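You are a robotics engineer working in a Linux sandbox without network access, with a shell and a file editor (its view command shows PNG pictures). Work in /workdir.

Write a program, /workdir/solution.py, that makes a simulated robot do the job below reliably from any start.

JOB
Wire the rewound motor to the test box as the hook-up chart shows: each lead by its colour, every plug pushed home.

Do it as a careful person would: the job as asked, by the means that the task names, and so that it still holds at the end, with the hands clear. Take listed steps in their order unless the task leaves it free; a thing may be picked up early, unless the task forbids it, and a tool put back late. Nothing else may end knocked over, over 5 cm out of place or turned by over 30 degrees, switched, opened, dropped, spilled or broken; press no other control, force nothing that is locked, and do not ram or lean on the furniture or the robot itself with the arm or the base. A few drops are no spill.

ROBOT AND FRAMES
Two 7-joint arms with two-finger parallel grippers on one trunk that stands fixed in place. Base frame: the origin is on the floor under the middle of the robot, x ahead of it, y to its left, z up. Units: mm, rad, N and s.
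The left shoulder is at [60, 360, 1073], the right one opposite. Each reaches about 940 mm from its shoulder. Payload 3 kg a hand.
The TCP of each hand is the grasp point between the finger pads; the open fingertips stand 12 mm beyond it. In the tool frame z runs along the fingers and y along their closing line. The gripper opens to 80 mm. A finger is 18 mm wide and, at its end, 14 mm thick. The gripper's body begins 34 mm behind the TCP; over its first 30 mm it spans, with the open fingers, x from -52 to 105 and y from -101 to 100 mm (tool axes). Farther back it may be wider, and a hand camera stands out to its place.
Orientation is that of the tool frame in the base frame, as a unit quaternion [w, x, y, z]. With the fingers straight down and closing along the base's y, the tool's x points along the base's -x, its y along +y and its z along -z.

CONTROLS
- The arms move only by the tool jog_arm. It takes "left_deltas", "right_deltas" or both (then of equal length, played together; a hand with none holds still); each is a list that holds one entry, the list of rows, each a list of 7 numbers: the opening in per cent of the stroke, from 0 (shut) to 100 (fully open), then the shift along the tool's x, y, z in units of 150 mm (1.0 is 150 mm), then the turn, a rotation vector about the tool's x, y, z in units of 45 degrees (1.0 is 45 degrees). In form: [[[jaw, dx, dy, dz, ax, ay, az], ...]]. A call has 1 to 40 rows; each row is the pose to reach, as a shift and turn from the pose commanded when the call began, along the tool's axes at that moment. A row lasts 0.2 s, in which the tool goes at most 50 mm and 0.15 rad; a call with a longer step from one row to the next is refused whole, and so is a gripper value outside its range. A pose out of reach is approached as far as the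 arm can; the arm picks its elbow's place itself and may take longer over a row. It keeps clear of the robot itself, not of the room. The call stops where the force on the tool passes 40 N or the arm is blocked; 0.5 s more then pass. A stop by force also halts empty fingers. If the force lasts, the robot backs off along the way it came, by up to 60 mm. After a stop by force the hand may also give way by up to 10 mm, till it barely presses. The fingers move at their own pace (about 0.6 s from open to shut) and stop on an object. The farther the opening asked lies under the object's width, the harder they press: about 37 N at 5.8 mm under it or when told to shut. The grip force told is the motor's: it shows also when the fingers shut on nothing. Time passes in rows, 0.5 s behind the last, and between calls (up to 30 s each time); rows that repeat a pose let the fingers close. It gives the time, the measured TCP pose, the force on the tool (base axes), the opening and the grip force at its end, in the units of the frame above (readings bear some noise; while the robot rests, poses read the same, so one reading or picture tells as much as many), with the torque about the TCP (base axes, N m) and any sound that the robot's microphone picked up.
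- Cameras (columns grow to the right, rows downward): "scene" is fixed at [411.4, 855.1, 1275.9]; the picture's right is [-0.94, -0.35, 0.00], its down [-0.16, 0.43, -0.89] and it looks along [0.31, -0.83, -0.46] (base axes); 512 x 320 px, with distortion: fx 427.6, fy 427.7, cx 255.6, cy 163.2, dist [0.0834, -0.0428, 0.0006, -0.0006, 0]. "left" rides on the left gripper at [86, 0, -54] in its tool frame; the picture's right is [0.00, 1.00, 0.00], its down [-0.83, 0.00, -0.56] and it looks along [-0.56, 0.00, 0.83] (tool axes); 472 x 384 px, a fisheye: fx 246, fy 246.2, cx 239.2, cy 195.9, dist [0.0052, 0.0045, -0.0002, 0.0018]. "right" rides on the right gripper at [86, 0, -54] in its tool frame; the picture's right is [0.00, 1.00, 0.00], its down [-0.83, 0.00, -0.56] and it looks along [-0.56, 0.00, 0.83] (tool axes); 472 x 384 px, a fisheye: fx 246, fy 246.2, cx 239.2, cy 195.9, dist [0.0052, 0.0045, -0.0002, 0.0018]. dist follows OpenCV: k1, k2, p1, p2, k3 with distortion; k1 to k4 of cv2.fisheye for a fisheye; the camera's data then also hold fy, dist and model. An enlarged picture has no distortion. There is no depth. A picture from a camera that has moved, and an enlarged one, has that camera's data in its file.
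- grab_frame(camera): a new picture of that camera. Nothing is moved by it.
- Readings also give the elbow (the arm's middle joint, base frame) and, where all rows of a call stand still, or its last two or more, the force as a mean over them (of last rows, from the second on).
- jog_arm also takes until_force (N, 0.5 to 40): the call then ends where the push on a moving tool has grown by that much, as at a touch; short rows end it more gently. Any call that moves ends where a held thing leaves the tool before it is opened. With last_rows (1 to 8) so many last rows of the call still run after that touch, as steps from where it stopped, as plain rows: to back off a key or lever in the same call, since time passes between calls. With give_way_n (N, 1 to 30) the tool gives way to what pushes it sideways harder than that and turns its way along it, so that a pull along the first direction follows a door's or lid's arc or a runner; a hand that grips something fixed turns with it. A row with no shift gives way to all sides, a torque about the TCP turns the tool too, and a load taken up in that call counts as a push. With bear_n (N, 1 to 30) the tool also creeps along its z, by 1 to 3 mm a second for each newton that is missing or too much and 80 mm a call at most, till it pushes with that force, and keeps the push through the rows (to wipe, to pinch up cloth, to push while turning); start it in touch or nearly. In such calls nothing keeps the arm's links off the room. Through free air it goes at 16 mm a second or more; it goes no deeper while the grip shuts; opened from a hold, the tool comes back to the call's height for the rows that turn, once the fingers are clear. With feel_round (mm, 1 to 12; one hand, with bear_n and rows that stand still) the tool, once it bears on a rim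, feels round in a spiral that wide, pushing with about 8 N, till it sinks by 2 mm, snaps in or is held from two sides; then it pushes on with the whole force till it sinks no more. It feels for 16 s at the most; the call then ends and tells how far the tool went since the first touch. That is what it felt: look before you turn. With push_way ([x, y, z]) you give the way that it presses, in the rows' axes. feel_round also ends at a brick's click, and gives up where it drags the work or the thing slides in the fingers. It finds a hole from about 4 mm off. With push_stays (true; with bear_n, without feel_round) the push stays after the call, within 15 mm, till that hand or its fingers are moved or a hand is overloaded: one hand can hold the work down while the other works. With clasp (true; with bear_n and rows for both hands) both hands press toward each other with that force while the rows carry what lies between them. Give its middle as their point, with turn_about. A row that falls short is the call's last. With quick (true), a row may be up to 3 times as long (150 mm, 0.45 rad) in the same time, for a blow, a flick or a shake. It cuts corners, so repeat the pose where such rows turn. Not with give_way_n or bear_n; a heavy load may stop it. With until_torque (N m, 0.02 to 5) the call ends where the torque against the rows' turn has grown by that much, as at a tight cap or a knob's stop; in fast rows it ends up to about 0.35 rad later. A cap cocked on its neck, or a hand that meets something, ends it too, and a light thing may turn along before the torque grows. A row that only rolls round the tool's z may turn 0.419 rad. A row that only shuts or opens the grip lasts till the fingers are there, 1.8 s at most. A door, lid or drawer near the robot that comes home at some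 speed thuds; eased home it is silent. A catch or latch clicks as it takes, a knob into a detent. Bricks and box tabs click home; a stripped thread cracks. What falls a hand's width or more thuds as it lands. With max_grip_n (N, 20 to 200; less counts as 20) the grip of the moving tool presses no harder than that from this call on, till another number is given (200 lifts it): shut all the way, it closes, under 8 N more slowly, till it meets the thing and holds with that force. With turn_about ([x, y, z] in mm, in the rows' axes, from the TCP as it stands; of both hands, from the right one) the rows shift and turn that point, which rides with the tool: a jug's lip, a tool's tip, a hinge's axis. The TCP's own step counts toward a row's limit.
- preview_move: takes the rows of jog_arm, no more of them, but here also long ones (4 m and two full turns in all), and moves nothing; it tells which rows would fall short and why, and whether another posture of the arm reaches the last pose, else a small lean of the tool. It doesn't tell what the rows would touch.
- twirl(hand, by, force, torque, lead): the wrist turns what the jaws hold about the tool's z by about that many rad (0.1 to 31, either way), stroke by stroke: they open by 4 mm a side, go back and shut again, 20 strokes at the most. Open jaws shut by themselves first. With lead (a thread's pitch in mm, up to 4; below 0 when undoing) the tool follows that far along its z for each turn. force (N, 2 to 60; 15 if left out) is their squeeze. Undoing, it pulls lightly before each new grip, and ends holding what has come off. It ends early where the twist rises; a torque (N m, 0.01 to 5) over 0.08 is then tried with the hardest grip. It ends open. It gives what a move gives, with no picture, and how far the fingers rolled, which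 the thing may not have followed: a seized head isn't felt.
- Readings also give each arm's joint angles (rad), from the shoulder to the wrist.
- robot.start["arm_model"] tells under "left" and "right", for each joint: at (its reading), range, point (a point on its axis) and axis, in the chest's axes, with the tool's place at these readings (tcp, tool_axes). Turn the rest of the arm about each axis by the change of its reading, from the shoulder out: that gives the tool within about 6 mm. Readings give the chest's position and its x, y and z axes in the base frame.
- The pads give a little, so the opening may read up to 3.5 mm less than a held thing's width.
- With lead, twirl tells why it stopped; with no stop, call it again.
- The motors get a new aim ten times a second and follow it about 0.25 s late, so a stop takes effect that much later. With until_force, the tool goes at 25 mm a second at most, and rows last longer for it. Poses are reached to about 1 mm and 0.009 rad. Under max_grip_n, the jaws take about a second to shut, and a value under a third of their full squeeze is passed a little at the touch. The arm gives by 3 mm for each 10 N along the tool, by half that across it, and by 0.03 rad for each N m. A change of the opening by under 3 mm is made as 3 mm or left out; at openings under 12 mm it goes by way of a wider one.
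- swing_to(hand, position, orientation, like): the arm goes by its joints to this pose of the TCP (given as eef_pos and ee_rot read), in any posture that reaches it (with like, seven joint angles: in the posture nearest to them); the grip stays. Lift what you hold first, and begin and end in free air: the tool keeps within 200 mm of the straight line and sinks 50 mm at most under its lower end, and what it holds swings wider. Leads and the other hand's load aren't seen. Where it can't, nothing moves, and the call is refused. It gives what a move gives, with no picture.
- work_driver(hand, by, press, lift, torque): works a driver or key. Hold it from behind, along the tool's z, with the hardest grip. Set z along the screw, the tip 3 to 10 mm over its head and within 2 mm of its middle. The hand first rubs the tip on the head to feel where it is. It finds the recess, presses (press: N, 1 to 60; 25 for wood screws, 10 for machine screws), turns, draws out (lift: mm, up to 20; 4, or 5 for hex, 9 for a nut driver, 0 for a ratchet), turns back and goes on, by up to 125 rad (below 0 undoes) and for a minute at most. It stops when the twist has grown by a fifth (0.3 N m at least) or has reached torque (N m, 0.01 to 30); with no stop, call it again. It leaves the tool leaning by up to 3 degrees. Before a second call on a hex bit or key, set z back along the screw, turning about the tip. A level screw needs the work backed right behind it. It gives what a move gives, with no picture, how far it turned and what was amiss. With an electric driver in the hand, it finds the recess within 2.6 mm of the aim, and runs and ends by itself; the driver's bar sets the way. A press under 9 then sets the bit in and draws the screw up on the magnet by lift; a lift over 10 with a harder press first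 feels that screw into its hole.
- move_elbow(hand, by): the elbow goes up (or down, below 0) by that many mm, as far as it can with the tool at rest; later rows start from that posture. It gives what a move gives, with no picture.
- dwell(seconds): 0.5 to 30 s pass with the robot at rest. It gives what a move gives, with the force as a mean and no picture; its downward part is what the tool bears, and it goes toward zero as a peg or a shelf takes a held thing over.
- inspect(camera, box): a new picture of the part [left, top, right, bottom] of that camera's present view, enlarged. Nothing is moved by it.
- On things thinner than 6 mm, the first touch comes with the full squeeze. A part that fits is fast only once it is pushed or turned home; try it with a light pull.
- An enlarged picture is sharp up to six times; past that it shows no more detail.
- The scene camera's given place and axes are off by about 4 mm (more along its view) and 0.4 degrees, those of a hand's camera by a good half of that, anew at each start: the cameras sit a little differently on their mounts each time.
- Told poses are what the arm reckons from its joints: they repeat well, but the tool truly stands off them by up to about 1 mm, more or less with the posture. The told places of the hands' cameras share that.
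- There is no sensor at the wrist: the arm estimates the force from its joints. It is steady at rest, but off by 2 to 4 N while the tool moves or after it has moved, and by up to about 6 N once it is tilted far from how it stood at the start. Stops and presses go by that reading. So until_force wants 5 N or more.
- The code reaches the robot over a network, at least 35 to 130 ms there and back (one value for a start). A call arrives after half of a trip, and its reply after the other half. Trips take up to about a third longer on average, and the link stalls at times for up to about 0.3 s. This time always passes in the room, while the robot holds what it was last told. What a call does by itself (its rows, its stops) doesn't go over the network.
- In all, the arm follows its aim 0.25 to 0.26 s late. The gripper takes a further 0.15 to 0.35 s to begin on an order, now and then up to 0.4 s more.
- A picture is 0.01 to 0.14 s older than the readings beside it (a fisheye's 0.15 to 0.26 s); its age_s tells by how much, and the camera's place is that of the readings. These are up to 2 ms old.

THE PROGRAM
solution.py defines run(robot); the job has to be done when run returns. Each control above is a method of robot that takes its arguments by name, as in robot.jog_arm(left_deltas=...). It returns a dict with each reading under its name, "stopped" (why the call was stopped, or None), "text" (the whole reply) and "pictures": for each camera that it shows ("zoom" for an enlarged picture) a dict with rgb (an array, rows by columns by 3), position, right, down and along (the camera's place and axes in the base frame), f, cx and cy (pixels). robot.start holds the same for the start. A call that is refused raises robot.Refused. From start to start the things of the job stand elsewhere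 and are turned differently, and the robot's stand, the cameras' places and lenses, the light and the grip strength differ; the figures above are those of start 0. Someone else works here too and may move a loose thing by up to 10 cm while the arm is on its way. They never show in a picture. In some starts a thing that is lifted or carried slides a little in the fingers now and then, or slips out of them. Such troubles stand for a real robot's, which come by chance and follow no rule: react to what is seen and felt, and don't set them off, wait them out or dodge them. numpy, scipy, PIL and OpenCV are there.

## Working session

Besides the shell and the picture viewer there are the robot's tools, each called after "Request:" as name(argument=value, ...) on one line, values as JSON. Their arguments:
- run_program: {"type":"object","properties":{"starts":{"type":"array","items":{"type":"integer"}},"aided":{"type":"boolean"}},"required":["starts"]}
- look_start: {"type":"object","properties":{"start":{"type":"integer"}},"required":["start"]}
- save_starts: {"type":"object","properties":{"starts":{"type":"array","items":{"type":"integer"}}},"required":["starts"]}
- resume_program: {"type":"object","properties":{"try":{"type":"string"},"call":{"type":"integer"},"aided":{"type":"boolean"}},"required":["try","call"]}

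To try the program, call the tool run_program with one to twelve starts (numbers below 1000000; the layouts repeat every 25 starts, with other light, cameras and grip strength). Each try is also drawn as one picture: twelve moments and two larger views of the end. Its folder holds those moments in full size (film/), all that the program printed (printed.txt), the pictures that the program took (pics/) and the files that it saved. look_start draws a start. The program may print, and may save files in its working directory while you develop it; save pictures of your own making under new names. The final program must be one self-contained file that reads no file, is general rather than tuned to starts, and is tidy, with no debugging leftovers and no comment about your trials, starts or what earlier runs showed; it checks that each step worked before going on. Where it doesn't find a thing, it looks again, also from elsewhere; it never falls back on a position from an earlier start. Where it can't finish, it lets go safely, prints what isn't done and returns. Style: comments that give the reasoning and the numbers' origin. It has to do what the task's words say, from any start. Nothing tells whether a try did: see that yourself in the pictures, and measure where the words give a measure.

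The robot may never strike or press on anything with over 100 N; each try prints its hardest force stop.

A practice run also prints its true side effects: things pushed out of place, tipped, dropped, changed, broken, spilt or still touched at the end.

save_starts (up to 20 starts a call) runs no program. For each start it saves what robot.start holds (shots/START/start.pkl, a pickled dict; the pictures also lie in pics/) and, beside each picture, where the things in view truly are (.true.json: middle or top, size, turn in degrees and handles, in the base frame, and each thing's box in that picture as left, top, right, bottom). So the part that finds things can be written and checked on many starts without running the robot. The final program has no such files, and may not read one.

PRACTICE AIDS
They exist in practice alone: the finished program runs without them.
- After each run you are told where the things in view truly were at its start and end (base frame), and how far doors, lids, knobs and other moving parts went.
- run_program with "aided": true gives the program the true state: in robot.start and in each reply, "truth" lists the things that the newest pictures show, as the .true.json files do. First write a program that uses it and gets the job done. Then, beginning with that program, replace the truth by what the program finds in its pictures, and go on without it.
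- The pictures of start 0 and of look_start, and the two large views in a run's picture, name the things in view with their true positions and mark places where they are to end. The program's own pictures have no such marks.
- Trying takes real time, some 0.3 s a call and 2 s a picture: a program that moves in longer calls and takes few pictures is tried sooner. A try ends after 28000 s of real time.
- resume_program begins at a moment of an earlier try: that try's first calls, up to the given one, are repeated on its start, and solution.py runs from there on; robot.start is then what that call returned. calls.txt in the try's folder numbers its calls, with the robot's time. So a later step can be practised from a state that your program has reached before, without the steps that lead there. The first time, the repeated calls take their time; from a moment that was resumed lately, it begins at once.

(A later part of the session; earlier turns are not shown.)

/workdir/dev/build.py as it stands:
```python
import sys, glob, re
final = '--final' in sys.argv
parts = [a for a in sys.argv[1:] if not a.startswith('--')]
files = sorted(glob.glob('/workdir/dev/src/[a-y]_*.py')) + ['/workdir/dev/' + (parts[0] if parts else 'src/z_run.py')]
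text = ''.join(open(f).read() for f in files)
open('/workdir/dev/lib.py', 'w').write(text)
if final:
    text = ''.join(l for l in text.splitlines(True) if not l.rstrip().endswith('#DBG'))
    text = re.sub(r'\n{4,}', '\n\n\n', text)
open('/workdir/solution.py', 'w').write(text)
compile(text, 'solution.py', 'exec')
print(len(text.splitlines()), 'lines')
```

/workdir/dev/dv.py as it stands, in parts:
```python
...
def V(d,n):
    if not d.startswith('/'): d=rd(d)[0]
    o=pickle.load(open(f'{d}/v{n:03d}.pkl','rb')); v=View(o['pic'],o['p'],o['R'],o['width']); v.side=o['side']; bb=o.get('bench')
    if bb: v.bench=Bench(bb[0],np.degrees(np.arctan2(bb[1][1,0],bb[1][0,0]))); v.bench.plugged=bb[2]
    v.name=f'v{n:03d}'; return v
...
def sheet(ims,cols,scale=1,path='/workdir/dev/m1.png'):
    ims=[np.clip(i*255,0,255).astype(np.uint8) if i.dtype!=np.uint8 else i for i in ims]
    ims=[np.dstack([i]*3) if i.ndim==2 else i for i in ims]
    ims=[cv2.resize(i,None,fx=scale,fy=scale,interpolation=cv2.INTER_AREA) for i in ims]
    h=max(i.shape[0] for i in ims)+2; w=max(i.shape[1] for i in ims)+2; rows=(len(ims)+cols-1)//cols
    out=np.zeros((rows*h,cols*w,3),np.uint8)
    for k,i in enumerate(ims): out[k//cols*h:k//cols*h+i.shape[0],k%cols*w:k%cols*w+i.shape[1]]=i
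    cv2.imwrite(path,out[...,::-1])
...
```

```bash
cd /workdir; cat dev/src/b_arm.py dev/src/c_bench.py
```

```text
# ---------------------------------------------------------------- the arms

class Trouble(Exception):
    """A step did not work; the job looks afresh and goes on from what it sees."""


class Kinematics:
    """Forward and inverse kinematics of one arm, from the model that the robot gives."""

    def __init__(self, start, side):
        model, chest = start["arm_model"][side], np.array(start["chest position"])
        self.zero, self.limits = np.array(model["at"]), np.array(model["range"])
        self.points, self.axes = np.array(model["point"]) + chest, unit(model["axis"])
        self.tcp, self.R = np.array(model["tcp"]) + chest, np.array(model["tool_axes"]).T
        self.shoulder = self.points[1]
        self.cross = [np.cross(np.eye(3), a) for a in self.axes]

    def forward(self, q):
        """TCP, tool frame, and each joint's point and axis, for a list of postures."""
        R, t = np.tile(np.eye(3), (len(q), 1, 1)), np.zeros((len(q), 3))
        points, axes = [], []
        for i, K in enumerate(self.cross):
            points.append(R @ self.points[i] + t)
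            axes.append(R @ self.axes[i])
            a = (q[:, i] - self.zero[i])[:, None, None]
            R = R @ (np.eye(3) + np.sin(a) * K + (1 - np.cos(a)) * (K @ K))
            t = points[-1] - R @ self.points[i]
        return R @ self.tcp + t, R @ self.R, np.stack(points, 1), np.stack(axes, 1)

    def inverse(self, p, R, seeds, rounds=50):
        """Damped least squares from each seed; gives the postures and which of them get there."""
        q = np.array(seeds, float)
        for _ in range(rounds):
            at, Rt, points, axes = self.forward(q)
            miss = np.hstack([(p - at) / 300, rotvec(R @ Rt.transpose(0, 2, 1))])
            Jt = np.concatenate([np.cross(axes, at[:, None] - points) / 300, axes], 2)
            step = (Jt @ np.linalg.solve(Jt.transpose(0, 2, 1) @ Jt + 2e-3 * np.eye(6), miss[..., None]))[..., 0]
            step *= np.minimum(1, 0.4 / (np.abs(step).max(1, keepdims=True) + 1e-9))
            q = np.clip(q + step, self.limits[:, 0] + 0.06, self.limits[:, 1] - 0.06)
        return q, norm(miss) < 1e-3


class Hand:
    """One arm with its gripper and camera."""

    def __init__(self, robot, side):
        self.robot, self.side = robot, side
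        self.sign = 1 if side == "left" else -1
        self.kin = Kinematics(robot.start, side)
        self.read(robot.start)
        # Rows count from the commanded pose. The measured one scatters round it by 0.5 mm,
        # too much for a pin's hole, so the commanded pose is kept here.
        self.aim, self.aim_R, self.jaw = self.p, self.R, min(self.width, 80.0)
        self.bench = None

    def read(self, reply):
        w, x, y, z = reply[self.side + "_ee_rot"]
        self.p, self.R = np.array(reply[self.side + "_eef_pos"]), Rotation.from_quat([x, y, z, w]).as_matrix()
        self.q = np.array(reply[self.side + "_joint angles"])
        self.force = np.array(reply[self.side + "_force"])
        self.width = reply[self.side + "_grip_width"]
        self.stopped, self.text = reply["stopped"], reply["text"]
        self.time = reply["time_s"]  #DBG
        if self.stopped:  #DBG
            log("   stopped", self.side, self.p, self.stopped, self.force)  #DBG

    def rows(self, poses, jaw=None, pressing=False, **options):
        """One jog_arm call through poses (TCP, frame) given in the base frame."""
        if jaw is not None:
            self.jaw = jaw
        rows = [[self.jaw / 0.8, *(self.aim_R.T @ (p - self.aim) / 150), *(rotvec(self.aim_R.T @ R) / (np.pi / 4))]
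                for p, R in poses]
        self.read(self.robot.jog_arm(**{self.side + "_deltas": [np.array(rows).tolist()]}, **options))
        self.aim, self.aim_R = poses[-1]
        astray = norm(self.p - self.aim) > 1.5 or norm(rotvec(self.R.T @ self.aim_R)) > 0.015
        if self.stopped or (astray and not pressing):
            self.aim, self.aim_R = self.p, self.R

    def line(self, p=None, R=None, step=30.0, hold=0, **options):
        """A straight move in rows of `step` mm and 0.12 rad at most; tells if it ran to its end."""
        p = self.aim if p is None else np.asarray(p, float)
        R = self.aim_R if R is None else R
        p0, R0, w = self.aim, self.aim_R, rotvec(self.aim_R.T @ R)
        n = int(max(1, np.ceil(norm(p - p0) / step), np.ceil(norm(w) / 0.12)))
        poses = [(p0 + (p - p0) * s, R0 @ Rotation.from_rotvec(w * s).as_matrix()) for s in np.arange(1, n + 1) / n]
        poses += poses[-1:] * hold
        for i in range(0, len(poses), 40):
            self.rows(poses[i:i + 40], **options)
            if self.stopped:
                return False
        return True

    def grip(self, jaw):
        """Opens or shuts the fingers to `jaw` mm; the call lasts till they are there."""
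        self.line(jaw=jaw, hold=2, pressing=True)

    def swing(self, p, R, q):
        x, y, z, w = Rotation.from_matrix(R).as_quat().tolist()
        try:
            self.read(self.robot.swing_to(hand=self.side, position=p.tolist(), orientation=[w, x, y, z], like=q.tolist()))
        except self.robot.Refused as refusal:
            raise Trouble(f"the {self.side} arm cannot swing there: {refusal}")
        self.aim, self.aim_R = self.p, self.R
        if self.stopped or norm(self.p - p) > 10:
            raise Trouble(f"the {self.side} arm was stopped on its way")

    def posture(self, p, R, bench, near=None):
        """Joint angles for a pose, close to `near` and with reach to spare; None if there are none."""
        near = self.q if near is None else near
        out = p - self.kin.shoulder
        if norm(out) > 945:
            return None
        # Both arms count their first joint inward. The wrist may be flipped, and turned any way round.
        inward = -self.sign * np.arctan2(out[1], out[0])
        seeds = [near] + [(inward + swivel, 0.7, -swivel, 1.5, flip, 0.8, roll)
                          for flip, swivel in ((0, 0), (-1.1, 0.3), (-2.1, 0.4), (2.1, -0.4)) for roll in (-3, -1.4, 0.2, 1.6)]
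        q, ok = self.kin.inverse(p + 10 * unit(out), R, seeds)
        q, ok = self.kin.inverse(p, R, q[ok], 12) if ok.any() else (q, ok)
        if not ok.any():
            return None
        q = q[ok]
        joints = self.kin.forward(q)[2]
        links = np.stack([joints[:, 3], (joints[:, 3] + joints[:, 5]) / 2, joints[:, 5], joints[:, 6]], 1)
        free = (bench.clearance(links).min(1) > 55) & (links[..., 2].min(1) > bench.table + 55)
        room = np.minimum(q - self.kin.limits[:, 0], self.kin.limits[:, 1] - q).min(1)
        cost = norm((q - near) * (1, 1, 1, 1, 0.6, 0.6, 0.4)) + 0.5 * np.abs(q[:, 2]) + 3 * ramp(room, 0.3, 0)
        return q[free][cost[free].argmin()] if free.any() else None

    def travel(self, bench, p, R, over):
        """Goes up till the hand is `over` mm above the table, across, and down to the pose."""
        def lifted(point, R):
            drop = (np.vstack(hand_parts(self.jaw)) @ R[2]).min()
            return level(point) + Z * max(point[2], bench.table + over - drop)

        start, end = lifted(self.aim, self.aim_R), lifted(p, R)
        if start[2] > self.aim[2] + 3 and not self.line(start):
            raise Trouble("something is in the way of lifting the hand")
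        q0, q1 = self.q, self.posture(end, R, bench)
        if q1 is None:
            raise Trouble("no posture reaches the place")
        # Left to itself the arm runs into its joints' stops in a large turn, and one long swing
        # strays too far. So the joints' way is cut into pieces, each put back on the straight line.
        n = int(np.ceil(np.abs(q1 - q0).max() / 0.9))
        for s in np.arange(1, n) / n:
            q = q0[None] + s * (q1 - q0)
            R_between = self.kin.forward(q)[1][0]
            q = self.kin.inverse(lifted(start + s * (end - start), R_between), R_between, q)[0]
            at, R_between = self.kin.forward(q)[:2]
            self.swing(at[0], R_between[0], q[0])
        self.swing(end, R, q1)
        if end[2] > p[2] + 1 and not self.line(p, R):
            raise Trouble("something is in the way of lowering the hand")

    def look(self, box=None):
        """A picture from the hand's camera, or an enlarged one of the part `box` of it."""
        if box is None:
            pic = self.robot.grab_frame(camera=self.side)["pictures"][self.side]
        else:
            pic = self.robot.inspect(camera=self.side, box=[int(v) for v in box])["pictures"]["zoom"]
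        view = View(pic, self.p, self.R, self.width)
        view.bench = self.bench
        Hand.count = getattr(Hand, "count", 0) + 1  #DBG
        log("   picture", Hand.count, self.side, "t", self.time)  #DBG
        pickle.dump(dict(pic=pic, p=self.p, R=self.R, width=self.width, side=self.side, bench=self.bench and (self.bench.origin, self.bench.R, self.bench.plugged)), open(f"v{Hand.count:03d}.pkl", "wb"))  #DBG
        return view

    def zoom(self, points, margin):
        """An enlarged picture of the smallest square that holds the points, plus `margin` pixels."""
        c = ((np.reshape(points, (-1, 3)) - self.p) @ self.R - CAMERA) @ CAMERA_AXES.T
        uv = unit(c[:, :2]) * np.arctan2(norm(c[:, :2]), c[:, 2])[:, None] * 246 + (239, 196)
        half = np.clip(np.ptp(uv, axis=0).max() / 2 + margin, 39, 150)      # sharp up to six times
        middle = np.clip((uv.max(0) + uv.min(0)) / 2, half, np.array([472, 384]) - half)
        return self.look((*(middle - half), *(middle + half)))


# ---------------------------------------------------------------- the bench

PITCH, ROW_GAP = 40.0, 115.0        # between sockets, and between the two rows of six
SOCKET_RADIUS = 7.0                 # the dark collar round each hole
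BOX_HEIGHT = 40.0
TEST, MOTOR = 0, 1                  # the near row and the far row
# Sockets in the bench's own axes, [row, column]; columns count from the robot's left.
SOCKETS = np.array([[[ROW_GAP * row, PITCH * (2.5 - column), 0] for column in range(6)] for row in (TEST, MOTOR)])


def brightness(rgb):
    """Log brightness: its differences do not depend on the exposure."""
    return np.log(rgb.astype(np.float32).mean(-1) + 8)


def find_sockets(view, z):
    """Finds the grid of twelve dark discs near height z. Gives its origin, its yaw and how well it fits."""
    plane = grid(450, 950, -400, 300, z, 1.0)
    image = view.sample(brightness(view.rgb), plane)
    r = norm(np.mgrid[-12:13, -12:13].T)
    disc = np.clip(r - SOCKET_RADIUS + 0.5, 0, 1).astype(np.float32)
    match = np.pad(cv2.matchTemplate(image, disc, cv2.TM_CCOEFF_NORMED), 12)
    slack = cv2.dilate(match, np.ones((3, 3)))
    best = (-1,)
    for yaw in range(-12, 13, 2):
        for scale in np.arange(0.86, 1.15, 0.02):       # the grid looks larger if it is higher than z
            offsets = np.rint(scale * SOCKETS.reshape(-1, 3) @ turn(Z, yaw).T)[:, :2].astype(int)
            total = sum(np.roll(slack, -o, (0, 1)) for o in offsets) / 12
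            if total.max() > best[0]:
                best = total.max(), offsets + np.unravel_index(total.argmax(), total.shape)
    seen, fits = [], []
    for i, j in np.clip(best[1], 4, np.array(match.shape) - 5):
        patch = match[i - 4:i + 5, j - 4:j + 5]
        peak = np.maximum(patch - 0.8 * patch.max(), 1e-6)
        seen.append(plane[i, j] + [*(np.array(ndimage.center_of_mass(peak)) - 4), 0])
        fits.append(patch.max())
    # As complex numbers, seen = origin + factor * model; the factor holds both yaw and scale.
    model, seen = (np.reshape(a, (-1, 3)) @ (1, 1j, 0) for a in (SOCKETS, seen))
    factor, origin = np.linalg.lstsq(np.column_stack([model, np.ones(12)]), seen, rcond=None)[0]
    log("grid", best[0], min(fits), abs(factor), np.abs(origin + factor * model - seen).max())  #DBG
    origin = view.eye + (np.array([origin.real, origin.imag, z]) - view.eye) / abs(factor)
    return origin, np.degrees(np.angle(factor)), min(fits)


def box_distance(points, low, high):
    d = np.maximum(np.subtract(low, points), np.subtract(points, high))
    return norm(np.maximum(d, 0)) + np.minimum(d.max(-1), 0)


class Bench:
    """Where the fixed things are, and which sockets hold a plug."""

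    # Corners in the bench's axes (origin: the middle of the test row, on the box's top).
    BOXES = [((ROW_GAP * row - 38, -128, -40), (ROW_GAP * row + 30, 128, 0)) for row in (TEST, MOTOR)]
    TABS = [((ROW_GAP * row - 18, -148, -40), (ROW_GAP * row + 10, 148, -35)) for row in (TEST, MOTOR)]
    # The motor is bolted down behind its terminal box, its thin wires run in between.
    MOTOR_PARTS = [((210, -260, -40), (310, -140, -20)), ((208, -240, -40), (312, -155, 80)),
                   ((250, -300, -40), (270, -155, 35)), ((140, -170, -40), (270, -10, 0))]

    def __init__(self, origin, yaw):
        self.origin, self.R = origin, turn(Z, yaw)
        self.table = origin[2] - BOX_HEIGHT
        self.plugged = np.zeros((2, 6), bool)
        self.map = grid(*(origin[0] + np.array([-260, 460])), *(origin[1] + np.array([-700, 700])), self.table, 4.0)
        self.chart = np.full(self.map.shape[:2], 999, np.float32)       # distance to the chart's foot
        self.solids = [origin + block(*zip(low, high)) @ self.R.T for low, high in self.BOXES + self.TABS + self.MOTOR_PARTS[:3]]

    def socket(self, row, column):
        return self.origin + self.R @ SOCKETS[row, column]

    def local(self, points):
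        return (points - self.origin) @ self.R

    def cell(self, image, points):
        """Values of an image laid out like self.map, under points."""
        ij = np.clip((points[..., :2] - self.map[0, 0, :2]) / 4.0, 0, np.array(image.shape) - 1)
        return sample(image, ij[..., ::-1])

    def floor(self, points):
        """Height of the table or the box under points."""
        flat = level(self.local(points)) - 10 * Z
        on_box = np.min([box_distance(flat, *box) for box in self.BOXES], 0) < 0
        return self.table + BOX_HEIGHT * on_box

    def clearance(self, points, skip=None):
        """Distance from points to the nearest fixed thing above the table, or to a plug in a socket."""
        b = self.local(points)
        d = np.min([box_distance(b, *box) for box in self.BOXES + self.TABS + self.MOTOR_PARTS], 0)
        for row, column in np.argwhere(self.plugged):
            if (row, column) != skip:
                # A seated plug stands 40 mm high, and its cable is stiff for some way above that.
                off = b - SOCKETS[row, column]
                d = np.minimum(d, np.hypot(norm(off[..., :2]), np.maximum(off[..., 2] - 40, 0)) - 6)
        # The chart leans back by more than one in five.
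        return np.minimum(d, self.cell(self.chart, points - 0.2 * (points[..., 2:] - self.table) * X))

    def find_chart(self, views):
        """Marks the large white thing behind the boxes, and all that lies behind it, as taken."""
        taken = np.zeros(self.chart.shape, np.uint8)
        for view in views:
            white = (self.local(self.map)[..., 0] > ROW_GAP + 30) & (view.sample(view.likeness("white"), self.map) > 0.5)
            # Closing fills the print in, opening takes the white lead out.
            white = ndimage.binary_opening(ndimage.binary_closing(white, np.ones((3, 3))), np.ones((6, 6)))
            labels, count = ndimage.label(white)
            for label in range(1, count + 1):
                if (labels == label).sum() > 300:
                    taken[labels == label] = 1
        if taken.any():
            cv2.fillConvexPoly(taken, cv2.convexHull(cv2.findNonZero(taken)), 1)
            self.chart = 4 * ndimage.distance_transform_edt(np.maximum.accumulate(taken, 0) == 0).astype(np.float32) - 6
```

```bash
cd /workdir; cat dev/src/d_plugs.py dev/src/e_fine.py
```

```text
# ---------------------------------------------------------------- finding loose plugs

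# A plug, measured from the tip of its pin: pin to 16 mm (4 thick), body to 46 mm (12 thick),
# tail to 56 mm (7 to 5.5 thick). A 4 mm cable, 300 mm long, follows.
PIN, BODY_END, TAIL_END = 16.0, 46.0, 56.0
BODY_MIDDLE, BODY_RADIUS = 31.0, 6.0


def probes(*groups):
    """Rows of (along, across, weight); the weight of a group is shared among its points."""
    return np.array([(s, w, weight / len(along) / len(across))
                     for weight, along, across in groups for s in along for w in across])


# The lead's colour is looked for where the weight is positive, and must be absent elsewhere.
PLUG_PROBES = probes((0.7, (18, 22, 26, 31, 36, 40, 44), (-4.3, 0, 4.3)), (0.15, (48, 51, 54), (-1.5, 1.5)),
                     (0.15, (59, 63, 67), (0,)), (-0.5, (18, 24, 31, 38, 44), (-8, 8)), (-0.2, (49, 53), (-5.3, 5.3)),
                     (-0.25, (7, 10, 13), (-4.3, 4.3)), (-0.15, (-4, -8, -12), (0,)))


class Plug:
    def __init__(self, colour, middle, axis, score):
        self.colour, self.middle, self.axis, self.score = colour, middle, axis, score     # axis: toward the tip

    def at(self, s):
        """The point of the axis s mm behind the tip."""
        return self.middle + self.axis * (BODY_MIDDLE - s)

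    def __repr__(self):  #DBG
        return f"<{self.colour} {self.middle.round(1)} yaw {np.degrees(np.arctan2(self.axis[1], self.axis[0])):.0f} dip {np.degrees(np.arcsin(-self.axis[2])):.0f} s {self.score:.2f}>"  #DBG


def plug_score(view, colour, middles, axes):
    """How well plugs at these poses fit a picture; 1 at best."""
    across = unit(np.cross(axes, middles - view.eye))
    s, w, weight = PLUG_PROBES.T
    points = middles[:, None] + axes[:, None] * (BODY_MIDDLE - s)[:, None] + across[:, None] * w[:, None]
    return view.sample(view.softened(colour, norm(middles[0] - view.eye)), points) @ weight


def climb(score, start, spread, rounds=14, count=120):
    """Seeks the highest score near `start`, by random tries whose scatter shrinks round the best."""
    rng = np.random.default_rng(0)
    best, spread = np.array(start, float), np.array(spread, float)
    cover = np.diag(spread ** 2)
    for _ in range(rounds):
        tries = rng.multivariate_normal(best, cover, count, method="cholesky")
        tries[0] = best
        top = tries[np.argsort(-score(tries))[:count // 8]]
        cover = 0.4 * cover + 0.6 * (top - best).T @ (top - best) / len(top)
        best = top[:len(top) // 2].mean(0)
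    return best, float(score(best[None])[0])


def pointing(yaw, dip):
    return heading(yaw) * np.cos(np.radians(dip))[..., None] - Z * np.sin(np.radians(dip))[..., None]


def fit_plug(bench, views, colour, middle, axis, spread=3.0):
    """The pose of a loose plug near a guess, from pictures taken at different places."""
    def score(t):
        middles, axes = t[:, :3], pointing(t[:, 3], t[:, 4])
        fit = np.mean([plug_score(view, colour, middles, axes) for view in views], 0)
        # It can't sink into what it lies on, and it most likely lies flat on it.
        lift = middles[:, 2] - bench.floor(middles) - BODY_RADIUS
        sunk = np.maximum(15 * np.abs(axes[:, 2]) - lift - 3, 0)
        return fit - 0.02 * sunk - 0.04 * np.tanh(np.abs(lift) / 8) - 0.04 * np.tanh(np.abs(t[:, 4]) / 15)

    guess = (*middle, np.degrees(np.arctan2(axis[1], axis[0])), np.degrees(np.arcsin(-axis[2])))
    t, best = climb(score, guess, (spread, spread, spread, 6, 6))
    rest = bench.floor(t[:3]) + BODY_RADIUS
    if abs(t[2] - rest) < 6 and abs(t[4]) < 12:         # within the pictures' doubt of lying flat
        way = t[:3] - np.mean([view.eye for view in views], 0)
        t = np.array([*(t[:3] + way * (rest - t[2]) / way[2]), t[3], 0])
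    return Plug(colour, t[:3], pointing(t[3], t[4]), best)


def find_plugs(bench, views, colour):
    """All loose plugs of a colour that both pictures show, the clearest first."""
    guesses = []
    for view in views:
        # Plug bodies are the spots where the colour fills a disc too wide for a cable.
        plane = grid(*(bench.origin[0] + np.array([-220, 330])), view.eye[1] - 380, view.eye[1] + 380, bench.table + 6, 2.0)
        seen = view.sample(view.likeness(colour), plane)
        spot = cv2.GaussianBlur(seen, (0, 0), 2) - cv2.GaussianBlur(seen, (0, 0), 7)
        peaks = np.argwhere((spot == cv2.dilate(spot, np.ones((7, 7)))) & (spot > 0.25))
        for i, j in sorted(peaks.tolist(), key=lambda ij: -spot[ij[0], ij[1]])[:30]:
            # The spot gives a ray; the height on it and the plug's direction are tried out.
            up, yaw, dip, shift = (a.ravel() for a in np.meshgrid(
                np.arange(0, 70, 8.0), np.arange(0, 360, 12.0), (0.0, 25.0, 50.0), (-6.0, 0.0, 6.0)))
            way, axes = view.eye - plane[i, j], pointing(yaw, dip)
            middles = plane[i, j] + way * (up / way[2])[:, None] + axes * shift[:, None]
            fit = np.mean([plug_score(v, colour, middles, axes) for v in views], 0) - 0.001 * dip
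            fit -= bench.clearance(middles) < 0
            guesses.append((fit.max(), middles[fit.argmax()], axes[fit.argmax()]))
    plugs = []
    for fit, middle, axis in sorted(guesses, key=lambda g: -g[0])[:8]:
        if fit > 0.3 and all(norm(middle - p.middle) > 11 for p in plugs):
            plug = fit_plug(bench, views, colour, middle, axis)
            if plug.score > 0.5 and all(norm(plug.middle - p.middle) > 11 for p in plugs):
                plugs.append(plug)
    return sorted(plugs, key=lambda p: -p.score)


def refit_plug(view, plug):
    """The plug's place and heading anew from one close picture; its height and dip are kept."""
    yaw, dip = np.degrees(np.arctan2(plug.axis[1], plug.axis[0])), np.degrees(np.arcsin(-plug.axis[2]))

    def score(t):
        middles = plug.middle + level(t)
        return plug_score(view, plug.colour, middles, pointing(yaw + t[:, 2], np.full(len(t), dip)))

    tries = np.stack(np.meshgrid(np.arange(-15, 16, 3.0), np.arange(-15, 16, 3.0), np.arange(-20, 21, 10.0)), -1).reshape(-1, 3)
    t, best = climb(score, tries[score(tries).argmax()], (2, 2, 5))
    return Plug(plug.colour, plug.middle + level(t), pointing(yaw + t[2], dip), best)


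# ---------------------------------------------------------------- measuring close up

def slopes(view, blur):
    """How sharply the colour changes along the picture's rows and along its columns."""
    c = cv2.GaussianBlur(np.sqrt(view.rgb.astype(np.float32)), (0, 0), blur)
    # The root keeps one glaring edge from outvoting many faint ones.
    return [np.sqrt(blur * norm(cv2.Sobel(c, -1, dx, 1 - dx)) + 0.3) for dx in (1, 0)]


def outline(eye_along, eye_off):
    """Points (along, across, toward the eye) on a plug's sides and on its ends, as seen from an eye."""
    sides = [(s, side * r, r * r / eye_off) for side in (-1, 1) for s, r in
             [(s, 1.9) for s in np.arange(3, 15.0)] + [(s, 5.95) for s in np.arange(18, 45, 2.0)]
             + [(s, np.interp(s, (BODY_END, TAIL_END), (3.5, 2.75))) for s in np.arange(47, 56, 2.0)]]
    ends = []
    # Each end is chamfered: of its two rims, the one that looks farthest out makes the outline.
    for way, rims, across in ((-1, ((0, 0.9), (1.2, 1.6), (2.2, 1.9)), np.linspace(-0.7, 0.7, 5)),
                              (-1, ((PIN, 5.0), (PIN + 1, 6.0)), np.outer((-1, 1), np.linspace(2.7, 4.7, 6)).ravel()),
                              (1, ((BODY_END, 5.0), (BODY_END - 1, 6.0)), np.outer((-1, 1), np.linspace(3.9, 4.8, 5)).ravel()),
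                              (1, ((TAIL_END, 2.75),), (-2.5, -2.3, 2.3, 2.5))):
        for w in across:
            choices = [(s, w, m * np.sqrt(r * r - w * w)) for s, r in rims for m in (-1, 1)]
            ends.append(max(choices, key=lambda c: way * (c[0] - eye_along) / (eye_off - c[2])))
    return np.array(sides), np.array(ends)


def measure_held(view, tip, axis, doubt=1.0):
    """Fits the outline of the plug in the fingers. Tip and axis are in the tool frame, as guess and as result."""
    eye = (view.eye - view.p) @ view.R
    toward = unit((eye - tip) - axis * ((eye - tip) @ axis))
    across = np.cross(axis, toward)
    parts = outline((tip - eye) @ axis, (eye - tip) @ toward)
    # Unknowns: the shift (3), two tilts, and the width, which varies as the faceted body is rolled.
    spread = np.array([2.5 * doubt, 2.0, 2.0, 1.0 * doubt, 1.0, 0.015])

    def pose(t):
        middle = tip - 36 * axis + t[:, :1] * axis + t[:, 1:2] * across + t[:, 2:3] * toward
        return middle, unit(axis + np.radians(t[:, 3:4]) * toward + np.radians(t[:, 4:5]) * across)

    def edges(t, images):
        middle, a = pose(t)
        w = unit(np.cross(a, toward))
        total = 0
        for part, image in zip(parts, images):
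            radial = part[:, 1:2] * w[:, None] + part[:, 2:3] * np.cross(w, a)[:, None]
            points = middle[:, None] + (36 - part[:, :1]) * a[:, None] + radial * (1 + t[:, None, 5:])
            total = total + view.sample(image, view.p + points @ view.R.T).mean(1)
        return total - np.log1p((t / spread) ** 2) @ (0.05, 0.05, 0.05, 0.2, 0.05, 0.1)

    pixel = norm(eye - tip) / view.focal[0]
    coarse, fine = slopes(view, 0.45 / pixel), slopes(view, 1.5)
    shifts = np.array([(a, b, 0, c, 0, 0) for a in np.linspace(-3, 3, 25) for b in np.linspace(-2.5, 2.5, 21)
                       for c in (-2, 0, 2)]) * spread
    starts = shifts[np.argsort(-edges(shifts, coarse))[:12:3]]
    found = [climb(lambda t: edges(t, coarse), t, spread * 0.5, 8)[0] for t in starts]
    t, fit = max((climb(lambda t: edges(t, fine), t, spread * 0.25, 30) for t in found), key=lambda f: f[1])
    middle, a = pose(t[None])
    log("   held", t, "fit", fit, "base", float(fine[0].mean() + fine[1].mean()), "tip", middle[0] + 36 * a[0])  #DBG
    return middle[0] + 36 * a[0], a[0], fit - fine[0].mean() - fine[1].mean()


def measure_socket(views, guess):
    """The middle of the dark collar near `guess`, and how clear its edge is."""
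    rim = heading(np.arange(0, 360, 6.0))

    def contrast(centres, images, gap):
        total = 0
        for view, image in zip(views, images):
            at = view.project(centres[:, None] + SOCKET_RADIUS * rim)
            along = np.roll(at, 1, 1) - np.roll(at, -1, 1)
            out = unit(along[..., ::-1] * (1, -1))
            out *= np.sign(np.sum(out * (at - at.mean(1, keepdims=True)), -1, keepdims=True))
            total = total + np.tanh((sample(image, at + gap * out) - sample(image, at - gap * out)) / 40).mean(1)
        return total / len(views)

    grey = [view.rgb.astype(np.float32).mean(-1) for view in views]
    coarse, fine = ([cv2.GaussianBlur(g, (0, 0), blur) for g in grey] for blur in (4.0, 1.5))
    steps = np.arange(-8, 8.1, 1.0)
    centres = guess + np.stack(np.meshgrid(steps, steps, steps), -1).reshape(-1, 3)
    centre = climb(lambda c: contrast(c, coarse, 4.0), centres[contrast(centres, coarse, 6.0).argmax()], (1, 1, 1), 10)[0]
    return climb(lambda c: contrast(c, fine, 1.0), centre, (0.3, 0.3, 0.3))
```

```bash
cd /workdir; cat dev/src/f_job.py dev/e2.py dev/dv.py
```

```text
# ---------------------------------------------------------------- the job

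# The hook-up chart, and the labels of the sockets from the robot's left to its right.
CHART = {"red": ("1", "LOW"), "blue": ("2", "MID"), "yellow": ("3", "HIGH"),
         "black": ("N", "COM"), "green": ("C1", "RUN"), "white": ("C2", "AUX")}
LABELS = (("1", "2", "3", "N", "C1", "C2"), ("RUN", "LOW", "COM", "HIGH", "AUX", "MID"))

DOWN = frame(-Z, -X)
SCANNING = turn(Y, 15) @ DOWN
PICK_OPENING = 26.0


def column(colour, row):
    return LABELS[row].index(CHART[colour][row])


class Grip:
    """A way to hold a plug: `angle` from the fingers' direction to the plug's, toward the camera."""

    def __init__(self, name, angle, reach):
        self.name, self.angle, self.reach = name, angle, reach      # reach: from the pin's tip to the TCP
        self.axis = turn(Y, angle) @ Z


LEANING, SQUARE = Grip("leaning", 44, 40.0), Grip("square", -90, 37.0)


def upright(axis, lean):
    """The tool frame in which a plug along `axis` (tool frame) points down, the hand leaning toward `lean`."""
    return frame(-Z, -lean) @ frame(axis, Z).T


def hand_points(p, R, opening):
    return p + np.vstack(hand_parts(opening)) @ R.T


class Job:
    def __init__(self, robot):
        self.hands = self.left, self.right = Hand(robot, "left"), Hand(robot, "right")
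        self.bench = None

    # ------------------------------------------------------------ looking round

    def survey(self):
        left, right = self.hands
        left.line((600, 330, 1010), DOWN, step=45)
        for x, y in ((660, -70), (700, -150), (620, 20)):
            right.line((x, y, 1020), DOWN, step=45, hold=1, jaw=80)
            view = right.look()
            origin, yaw, fit = find_sockets(view, 760)
            if fit > 0.7:
                break
        else:
            raise Trouble("the two socket boxes are not in sight")
        self.bench = left.bench = right.bench = view.bench = bench = Bench(origin, yaw)
        # The picture gives the height to 4 mm only; a touch beside the test box's sockets tells it exactly.
        right.line(origin - 22 * X + 45 * Z, jaw=0)
        right.line(right.aim - 28 * Z)
        if right.line(right.aim - 20 * Z, step=2, until_force=6):
            raise Trouble("the test box is not where it seemed to be")
        top = right.p[2] - 13.6
        log("touch", top, "seen", origin)  #DBG
        right.line(right.aim + 60 * Z)
        self.bench = left.bench = right.bench = view.bench = Bench(level(origin) + top * Z, yaw)
        self.park(right)
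        left.line(self.bench.origin + (60, 200, 260), hold=1, step=45, jaw=80)
        self.bench.find_chart([view, left.look()])

    def park(self, hand):
        hand.travel(self.bench, np.array([480, hand.sign * 480, self.bench.table + 280]), DOWN, 200)

    def make_room(self, hand):
        other = self.left if hand is self.right else self.right
        if other.sign * other.p[1] < 400 or other.p[2] < self.bench.table + 200:
            self.park(other)

    def scan(self, hand, out):
        """Two pictures of the table from 90 mm apart, `out` mm to the hand's side of the boxes."""
        self.make_room(hand)
        spot = self.bench.origin + (50, hand.sign * out, 210)
        hand.travel(self.bench, spot - 45 * hand.sign * Y, SCANNING, 200)
        hand.line(jaw=80, hold=2)
        views = [hand.look((104, 0, 374, 270))]
        hand.line(spot + 45 * hand.sign * Y, hold=1)
        return views + [hand.look((104, 0, 374, 270))]

    # ------------------------------------------------------------ planning

    def fits(self, p, R, opening, margin, skip=None):
        """Whether the hand has room there; only its fingers may come down to the table."""
        points, n = hand_points(p, R, opening), 2 * len(FINGER)
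        room = self.bench.clearance(points, skip)
        return room[n:].min() > margin and room[:n].min() > 0 and points[n:, 2].min() > self.bench.table + 4

    def pick_pose(self, plug, grip):
        R = frame(plug.axis, Z) @ frame(grip.axis, -Z).T
        # The plug goes as deep between the pads as the surface under the fingertips allows.
        up = frame(plug.axis, Z)[:, 0]
        p = plug.at(grip.reach) + 3 * up
        fingers = hand_points(p, R, PICK_OPENING)[:2 * len(FINGER)]
        sunk = (self.bench.floor(plug.middle) + 1.0 - fingers[:, 2]).max()
        return p + up * max(sunk, 0) / up[2], R

    def plan_pick(self, hand, plug, grip):
        p, R = self.pick_pose(plug, grip)
        if all(self.fits(p + rise * Z, R, PICK_OPENING, 4) for rise in (0, 30, 60)):
            return hand.posture(p, R, self.bench)
        log("   no room", plug, grip.name)  #DBG

    def plan_lean(self, hand, grip, row, col):
        """Which way the hand leans while it plugs in: toward the robot, and to its shoulder if it must."""
        socket = self.bench.socket(row, col)
        for yaw in (0, 10, 20, 30, 40):
            lean = heading(180 - hand.sign * yaw)
            R = upright(grip.axis, lean)
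            p = socket + (grip.reach - 8) * Z + 9 * lean
            if self.fits(p, R, 12, 0, (row, col)) and hand.posture(p, R, self.bench) is not None:
                return lean

    # ------------------------------------------------------------ picking and plugging

    def pick(self, hand, plug, grip):
        """Takes a loose plug. Gives its tip and axis in the tool frame."""
        bench = self.bench
        p, R = self.pick_pose(plug, grip)
        hand.jaw = PICK_OPENING
        hand.travel(bench, p + 50 * Z, R, 170)
        for _ in range(3):
            view = hand.zoom([plug.at(-15), plug.at(75)], 15)
            seen = refit_plug(view, plug)
            log("   close", seen)  #DBG
            if seen.score < 0.7:
                raise Trouble(f"the {plug.colour} plug is no longer there")
            moved, plug = norm(seen.middle - plug.middle), seen
            p, R = self.pick_pose(plug, grip)
            hand.line(p + 14 * Z, R, hold=1)
            if moved < 3 and hand.p[2] < p[2] + 16 and _ > 0:
                break
        hand.line(p, step=4, until_force=8)
        hand.grip(0)
        log("   gripped", hand.width, "z", hand.p[2] - p[2])  #DBG
        if not 10.3 < hand.width < 12.4:
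            hand.grip(PICK_OPENING)
            hand.line(hand.aim + 50 * Z)
            raise Trouble(f"the fingers did not close on the {plug.colour} plug alone")
        tip, axis = (plug.at(0) - hand.p) @ hand.R, plug.axis @ hand.R
        return tip * (1, 0, 1), unit(axis * (1, 0, 1))

    def see_held(self, hand, tip, axis, doubt):
        if not 10.3 < hand.width < 12.4:
            raise Trouble("the plug has slipped out of the fingers")
        view = hand.zoom(hand.p + np.array([tip + 6 * axis, tip - 60 * axis]) @ hand.R.T, 12)
        return measure_held(view, tip, axis, doubt)

    def enter(self, hand, tip, axis, grip, row, col, lean):
        """Brings the held plug over its socket and its pin half-way in."""
        bench, socket = self.bench, self.bench.socket(row, col)
        R = upright(axis, lean)
        hand.travel(bench, socket + 70 * Z - R @ tip, R, 150)
        tip, axis, fit = self.see_held(hand, tip, axis, 1.5)
        R = upright(axis, lean)
        views = []
        for height in ((55, 14) if grip is LEANING else (42, 28)):
            hand.line(socket + height * Z - R @ tip, R, hold=2)
            views.append(hand.zoom(socket, 39))
        hole, clear = measure_socket(views, socket)
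        tip, axis, fit = self.see_held(hand, tip, axis, 0.6)
        log("   hole", hole - socket, clear, "tilt", R @ axis)  #DBG
        offset = hand.p - hand.aim
        for k, (deep, side) in enumerate(((0, 0), (1, 0), (-1, 0), (2, 0), (-2, 0), (0.5, 1), (-0.5, -1), (0.5, -1), (-0.5, 1), (3, 0), (-3, 0))):
            spot = hole - 1.1 * deep * lean + side * np.cross(Z, lean) - R @ tip
            hand.rows([(level(hand.aim) + (spot[2] + 4) * Z, R)] * (k > 0) + [(spot + h * Z, R) for h in (6, 4, 3, 2, 1, 0, -1, -2.5, -4, -5.5, -7)], pressing=True)
            at = hand.p + hand.R @ tip - hole
            log("   poke", deep, side, at, hand.force)  #DBG
            if at[2] < -3.8:
                return tip, axis, hole
        raise Trouble("the pin did not find the hole")

    def push_home(self, hand, tip, axis, grip, hole, lean):
        if grip is LEANING:
            # Leaning this far, the camera would meet the test box. The half-seated plug stands by
            # itself, so the fingers let go and take it again more steeply.
            stem = hand.p + hand.R @ tip
            hand.grip(18)
            R = upright(turn(Y, 32) @ Z, lean)
            hand.line(stem + 39 * Z + 4 * lean, R, hold=1)
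            hand.grip(0)
            tip = (stem - hand.p) @ hand.R
        for force in (28, 30):
            hand.line(hold=14, bear_n=force, push_way=(hand.aim_R.T @ -Z).tolist(), pressing=True)
            depth = hole[2] - (hand.p + hand.R @ tip)[2]
            log("   pushed", depth, (hand.p + hand.R @ tip - hole), hand.force, [l for l in hand.text.split("\n") if "heard" in l or "bear" in l or "crept" in l])  #DBG
            snapped = "snap" in hand.text
            # The push stays on after the call; it is taken off before the fingers open.
            hand.line(hand.aim + 0 * Z, pressing=True)
            log("   after", hand.p + hand.R @ tip - hole, hand.force, hand.p - hand.aim)  #DBG
            if snapped:
                break
        hand.grip(20)
        log("   open", hand.p + hand.R @ tip - hole, hand.force)  #DBG
        hand.aim, hand.aim_R = hand.p, hand.R
        hand.line(hand.aim - 45 * hand.aim_R[:, 2])
        return snapped


def run(robot):
    job = Job(robot)
    job.survey()
    b = job.bench
    for hand, colour in ((job.right, 'blue'), (job.right, 'white'), (job.right, 'black'), (job.left, 'green'), (job.left, 'red'), (job.left, 'yellow')):
        try:
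            t = time.time()
            views = job.scan(hand, 270)
            plugs = find_plugs(b, views, colour)
            log(colour, plugs, time.time() - t)
            col = column(colour, MOTOR)
            lean = job.plan_lean(hand, LEANING, MOTOR, col)
            ok = [p for p in plugs if p.score > 0.75 and job.plan_pick(hand, p, LEANING) is not None]
            log('lean', lean, ok, time.time() - t)
            if lean is None or not ok:
                continue
            tip, axis = job.pick(hand, ok[0], LEANING)
            tip, axis, hole = job.enter(hand, tip, axis, LEANING, MOTOR, col, lean)
            job.push_home(hand, tip, axis, LEANING, hole, lean)
            b.plugged[MOTOR, col] = True
        except Trouble as e:
            log('TROUBLE', e)
    job.scan(job.left, 270); job.scan(job.right, 270); job.scan(job.right, 0)
from lib import *
import glob
def rd(run):
    return sorted(glob.glob(f'/workdir/runs/{run}*'))
def V(d,n):
    if not d.startswith('/'): d=rd(d)[0]
    o=pickle.load(open(f'{d}/v{n:03d}.pkl','rb')); v=View(o['pic'],o['p'],o['R'],o['width']); v.side=o['side']; bb=o.get('bench')
    if bb: v.bench=Bench(bb[0],np.degrees(np.arctan2(bb[1][1,0],bb[1][0,0]))); v.bench.plugged=bb[2]
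    v.name=f'v{n:03d}'; return v
def top(im): return np.ascontiguousarray(im[::-1,::-1])
def sheet(ims,cols,scale=1,path='/workdir/dev/m1.png'):
    ims=[np.clip(i*255,0,255).astype(np.uint8) if i.dtype!=np.uint8 else i for i in ims]
    ims=[np.dstack([i]*3) if i.ndim==2 else i for i in ims]
    ims=[cv2.resize(i,None,fx=scale,fy=scale,interpolation=cv2.INTER_AREA) for i in ims]
    h=max(i.shape[0] for i in ims)+2; w=max(i.shape[1] for i in ims)+2; rows=(len(ims)+cols-1)//cols
    out=np.zeros((rows*h,cols*w,3),np.uint8)
    for k,i in enumerate(ims): out[k//cols*h:k//cols*h+i.shape[0],k%cols*w:k%cols*w+i.shape[1]]=i
    cv2.imwrite(path,out[...,::-1])
import json
def truth(layout):
    seen={}
    for f in glob.glob(f'/workdir/shots/{layout}/pics/*.true.json'):
        for t in json.load(open(f))['things']:
            if t['name'].endswith('plug'): seen[tuple(t['centre'])]=t['name'].split()[0]
    return [(c,np.array(p)) for p,c in seen.items()]
def draw_held(v,tip,axis,scale=2):
    eye=(v.eye-v.p)@v.R; toward=unit((eye-tip)-axis*((eye-tip)@axis)); w=np.cross(axis,toward)
    im=cv2.resize(v.rgb,None,fx=scale,fy=scale,interpolation=cv2.INTER_CUBIC)
    im=(255*(im/255.)**0.7).astype(np.uint8)
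    for part,c in zip(outline((tip-eye)@axis,(eye-tip)@toward),((255,0,0),(0,255,0))):
        P=tip-part[:,:1]*axis+part[:,1:2]*w+part[:,2:3]*toward
        for u in (v.project(v.p+P@v.R.T)+0.5)*scale-0.5: cv2.circle(im,(int(round(u[0])),int(round(u[1]))),1,c,-1)
    return im
```

View /workdir/start0/pics/000_scene.png

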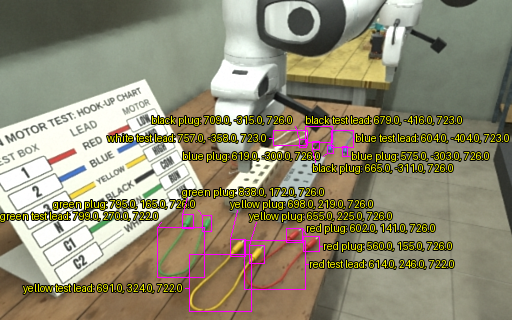

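```bash
cd /workdir; ls runs/014_start0 | head -30; grep -v picture runs/014_start0/printed.txt | cut -c1-220 | head -130
```

```text
calls.txt
film
film.png
pics
printed.txt
solution.py
v001.pkl
v002.pkl
v003.pkl
v004.pkl
v005.pkl
v006.pkl
v007.pkl
v008.pkl
v009.pkl
v010.pkl
v011.pkl
v012.pkl
v013.pkl
v014.pkl
v015.pkl
v016.pkl
v017.pkl
v018.pkl
v019.pkl
v020.pkl
v021.pkl
v022.pkl
v023.pkl
v024.pkl
grid 0.96 0.95 1.0 0.22
   stopped right [622.9 -53.3 773.4] stopped in row 5 (right hand): the force on the tool changed by as much as was asked; the commanded pose now lies on the row's line, as far along as the tool got [0.2 0.2 0.4]
touch 759.8 seen [644.82 -53.32 759.63]
blue [<blue [ 572.9 -309.   725.8] yaw 96 dip -0 s 0.97>, <blue [ 617.  -305.6  725.8] yaw 94 dip -0 s 0.94>] 5.69
lean [-1.  0.  0.] [<blue [ 572.9 -309.   725.8] yaw 96 dip -0 s 0.97>, <blue [ 617.  -305.6  725.8] yaw 94 dip -0 s 0.94>] 5.75
   close <blue [ 573.4 -303.9  725.8] yaw 95 dip -0 s 0.98>
   close <blue [ 572.9 -304.6  725.8] yaw 95 dip -0 s 0.98>
   gripped 11.3 z -0.36
   held [ 0.26 -2.27  0.85 -0.03 -0.49 -0.  ] fit 6.8 base 2.03 tip [20.79 -2.57 34.5 ]
   held [-0.07  0.15 -0.07  0.03  0.17 -0.  ] fit 6.96 base 2.24 tip [20.7  -2.32 34.49]
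   hole [0.36 1.08 0.18] 0.81 tilt [-0.  0. -1.]
   poke 0 0 [ 0.49  0.58 -0.06] [-1.5 -0.3 11.6]
   poke 1 0 [ 2.71  0.03 -5.07] [3.  0.1 3.7]
   pushed 8.81 [ 2.86  0.42 -8.81] [-11.3  -0.3  28.3] []
   after [ 2.86  0.42 -8.81] [-11.5  -0.3  28.2] [-0.07  2.09 -3.51]
   pushed 8.8 [ 2.96  0.42 -8.8 ] [-11.8  -0.6  30. ] []
   after [ 2.96  0.42 -8.8 ] [-12.   -0.4  30. ] [-0.07  2.09 -3.51]
   open [ 2.96  0.42 -8.9 ] [ 0.8  1.  -0.5]
white [<white [ 766.8 -257.2  725.8] yaw 72 dip -0 s 0.94>, <white [ 808.7 -271.4  725.8] yaw 71 dip -0 s 0.93>] 5.81
   no room <white [ 808.7 -271.4  725.8] yaw 71 dip -0 s 0.93> leaning
lean [-1.  0.  0.] [<white [ 766.8 -257.2  725.8] yaw 72 dip -0 s 0.94>] 5.86
   close <white [ 765.9 -253.9  725.8] yaw 73 dip -0 s 0.99>
   close <white [ 766.3 -253.8  725.8] yaw 73 dip -0 s 0.99>
   gripped 10.9 z 0.34
   held [ 1.02 -2.45  2.6   0.08 -0.12 -0.  ] fit 6.14 base 2.04 tip [22.93 -2.53 35.06]
   held [-0.18  0.   -0.74 -0.07  0.05 -0.  ] fit 6.03 base 2.32 tip [22.24 -2.51 35.48]
   hole [-0.25  1.21  0.46] 0.81 tilt [ 0.  0. -1.]
   poke 0 0 [ 1.61 -0.18 -4.65] [3.1 0.9 2. ]
   pushed 7.15 [ 3.1   0.62 -7.15] [-6.  -0.5 26.9] []
   after [ 3.1   0.63 -7.15] [-6.1 -0.5 26.9] [ 0.65  2.16 -2.51]
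   pushed 7.23 [ 3.27  0.69 -7.23] [-7.5 -0.8 30.3] []
   after [ 3.27  0.62 -7.23] [-7.5 -0.8 30.2] [ 0.65  2.16 -2.61]
   open [ 3.05  0.72 -7.22] [ 0.1  0.1 -0.7]
black [<black [ 663.4 -317.3  725.8] yaw 86 dip -0 s 0.78>, <black [ 705.4 -315.5  734.4] yaw 69 dip 50 s 0.67>] 5.6
lean [-1.  0.  0.] [<black [ 663.4 -317.3  725.8] yaw 86 dip -0 s 0.78>] 5.65
   close <black [ 664.  -312.5  725.8] yaw 85 dip -0 s 0.87>
   close <black [ 663.9 -312.8  725.8] yaw 85 dip -0 s 0.82>
   gripped 10.9 z 0.34
   held [ 1.29 -2.16  2.87  0.42 -0.22 -0.01] fit 7.92 base 2.4 tip [23.08 -2.29 34.67]
   held [-0.36 -0.06 -0.56 -0.07 -0.2  -0.01] fit 7.76 base 2.31 tip [22.39 -2.49 34.83]
   hole [ 2.07  1.21 -1.  ] 0.75 tilt [ 0. -0. -1.]
   poke 0 0 [ 0.29  0.09 -4.22] [0.2 0.4 4.8]
   pushed 15.58 [  0.98   0.66 -15.58] [-8.3 -1.2 27.7] ['heard: snap']
   after [  1.06   0.66 -15.57] [-8.5 -1.4 27.8] [  0.37   2.4  -11.38]
   open [  0.98   0.58 -15.68] [0.5 0.4 0.8]
green [<green [837.  176.7 725.8] yaw -78 dip -0 s 0.86>, <green [793.9 168.9 725.8] yaw -80 dip -0 s 0.85>] 6.36
   no room <green [837.  176.7 725.8] yaw -78 dip -0 s 0.86> leaning
lean [-1.  0.  0.] [<green [793.9 168.9 725.8] yaw -80 dip -0 s 0.85>] 6.41
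   close <green [795.2 167.2 725.8] yaw -80 dip -0 s 0.99>
   close <green [794.2 166.9 725.8] yaw -81 dip -0 s 0.99>
   gripped 10.8 z -0.66
   held [ 0.78 -0.17  0.69  0.25 -0.76 -0.  ] fit 9.13 base 2.45 tip [21.56 -0.64 34.7 ]
   held [-0.28  0.18 -0.66  0.12 -0.1  -0.  ] fit 9.34 base 2.61 tip [20.94 -0.53 34.91]
   hole [ 3.7   2.69 -1.81] 0.48 tilt [-0. -0. -1.]
   poke 0 0 [ 0.33  0.37 -4.88] [1.7 0.8 5.7]
   stopped left [759.3  49.9 782.1] stopped in row 6 (left hand): the force on the tool passed its limit at 40 N (the readings are from after the stop); the commanded pose is now the measured one [1.5 0.6 2.2]
   pushed 15.05 [  0.45  -0.71 -15.05] [1.5 0.6 2.2] ['heard: snap']
   after [  0.45  -0.71 -15.05] [1.2 0.6 2. ] [0. 0. 0.]
   open [  0.35  -0.71 -15.05] [1.2 0.6 1.8]
red [<red [561.5 158.2 725.8] yaw -109 dip -0 s 0.98>, <red [602.8 144.3 725.8] yaw -108 dip -0 s 0.97>, <red [643.6 245.3 725.8] yaw 64 dip -0 s 0.51>, <red [575.  198.6 725.8] yaw 71 dip -0 s 0.50>] 4.6
lean [-1.  0.  0.] [<red [561.5 158.2 725.8] yaw -109 dip -0 s 0.98>, <red [602.8 144.3 725.8] yaw -108 dip -0 s 0.97>] 4.66
   close <red [560.8 157.4 725.8] yaw -109 dip -0 s 0.99>
   close <red [560.9 157.  725.8] yaw -109 dip -0 s 0.99>
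   gripped 10.8 z -0.56
   held [ 0.84  0.25 -0.13  0.23 -0.55 -0.01] fit 6.97 base 2.46 tip [21.94 -0.09 36.16]
   held [-0.22 -0.81 -0.81 -0.07 -0.19 -0.01] fit 7.24 base 2.6 tip [21.18 -1.02 36.59]
   hole [ 2.22  2.83 -1.46] 0.72 tilt [ 0. -0. -1.]
   poke 0 0 [ 0.98 -0.29 -5.23] [0.9 2.  4.5]
   pushed 15.81 [  1.23  -0.56 -15.81] [-6.   8.6 28.1] ['heard: snap']
   after [  1.23  -0.56 -15.81] [-6.1  8.6 28.1] [  0.65   0.15 -10.01]
   open [  1.23  -0.46 -15.81] [0.4 1.1 2.4]
yellow [<yellow [654.4 229.3 725.8] yaw -98 dip -0 s 0.92>, <yellow [697.6 223.3 725.8] yaw -97 dip -0 s 0.88>, <yellow [718.1 339.9 725.8] yaw 80 dip -0 s 0.59>, <yellow [721.  362.3 725.8] yaw 87 dip -0 s 0.56>] 4.73
lean [-1.  0.  0.] [<yellow [654.4 229.3 725.8] yaw -98 dip -0 s 0.92>, <yellow [697.6 223.3 725.8] yaw -97 dip -0 s 0.88>] 4.79
   close <yellow [655.8 227.6 725.8] yaw -98 dip -0 s 0.98>
   close <yellow [654.7 226.7 725.8] yaw -98 dip -0 s 0.98>
   gripped 10.8 z -0.46
   held [-0.16 -0.59 -3.14 -0.22 -0.47  0.  ] fit 6.64 base 2.31 tip [17.85 -0.89 37.35]
   held [ 0.13  0.16 -0.23 -0.04 -0.39 -0.  ] fit 6.63 base 2.34 tip [17.76 -0.99 37.61]
   hole [ 2.37  2.84 -1.39] 0.83 tilt [ 0.   -0.01 -1.  ]
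   poke 0 0 [ 0.73 -0.62 -0.3 ] [1.  0.1 9.4]
   poke 1 0 [ 0.58 -0.41 -5.78] [1.3 1.6 4.9]
   pushed 16.24 [  1.38  -0.22 -16.24] [-6.5 10.4 28.3] ['heard: snap']
   after [  1.38  -0.22 -16.24] [-5.6  9.9 26.6] [-0.13  0.36 -9.83]
   open [  1.36  -0.12 -16.23] [1.4 0.5 2.1]
```

```bash
cd /workdir/dev; python build.py e2.py; python -c "
from dv import *
vs=[V('014',n) for n in range(51,57)]
print([ (v.rgb.shape, v.side) for v in vs])
sheet([vs[0].rgb,vs[2].rgb,vs[4].rgb],3,0.75)
"; cat ../runs/014_start0/calls.txt | sed -n 25,60p | cut -c1-200
```

```text
917 lines
[((472, 472, 3), 'left'), ((472, 472, 3), 'left'), ((472, 472, 3), 'right'), ((472, 472, 3), 'right'), ((472, 472, 3), 'right'), ((472, 472, 3), 'right')]
25 32.2 s jog_arm
26 33.5 s jog_arm
27 35.1 s jog_arm
28 36.7 s jog_arm
29 38.5 s swing_to
30 40.4 s swing_to
31 41.3 s jog_arm
32 41.4 s inspect
33 42.8 s jog_arm
34 42.8 s inspect
35 44.2 s jog_arm
36 44.2 s inspect
37 44.4 s inspect
38 47.4 s jog_arm
39 50.4 s jog_arm
40 52.1 s jog_arm
41 53.3 s jog_arm
42 54.9 s jog_arm
43 58.4 s jog_arm
44 59.2 s jog_arm
45 62.7 s jog_arm
46 63.5 s jog_arm
47 65.7 s jog_arm
48 66.8 s jog_arm
49 68.4 s jog_arm
50 70.0 s swing_to
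51 71.5 s swing_to
52 73.4 s jog_arm
53 73.5 s inspect
54 75.1 s jog_arm
55 75.1 s inspect
56 77.6 s swing_to
57 79.2 s swing_to
58 80.7 s jog_arm
59 80.8 s inspect
60 82.0 s jog_arm
```

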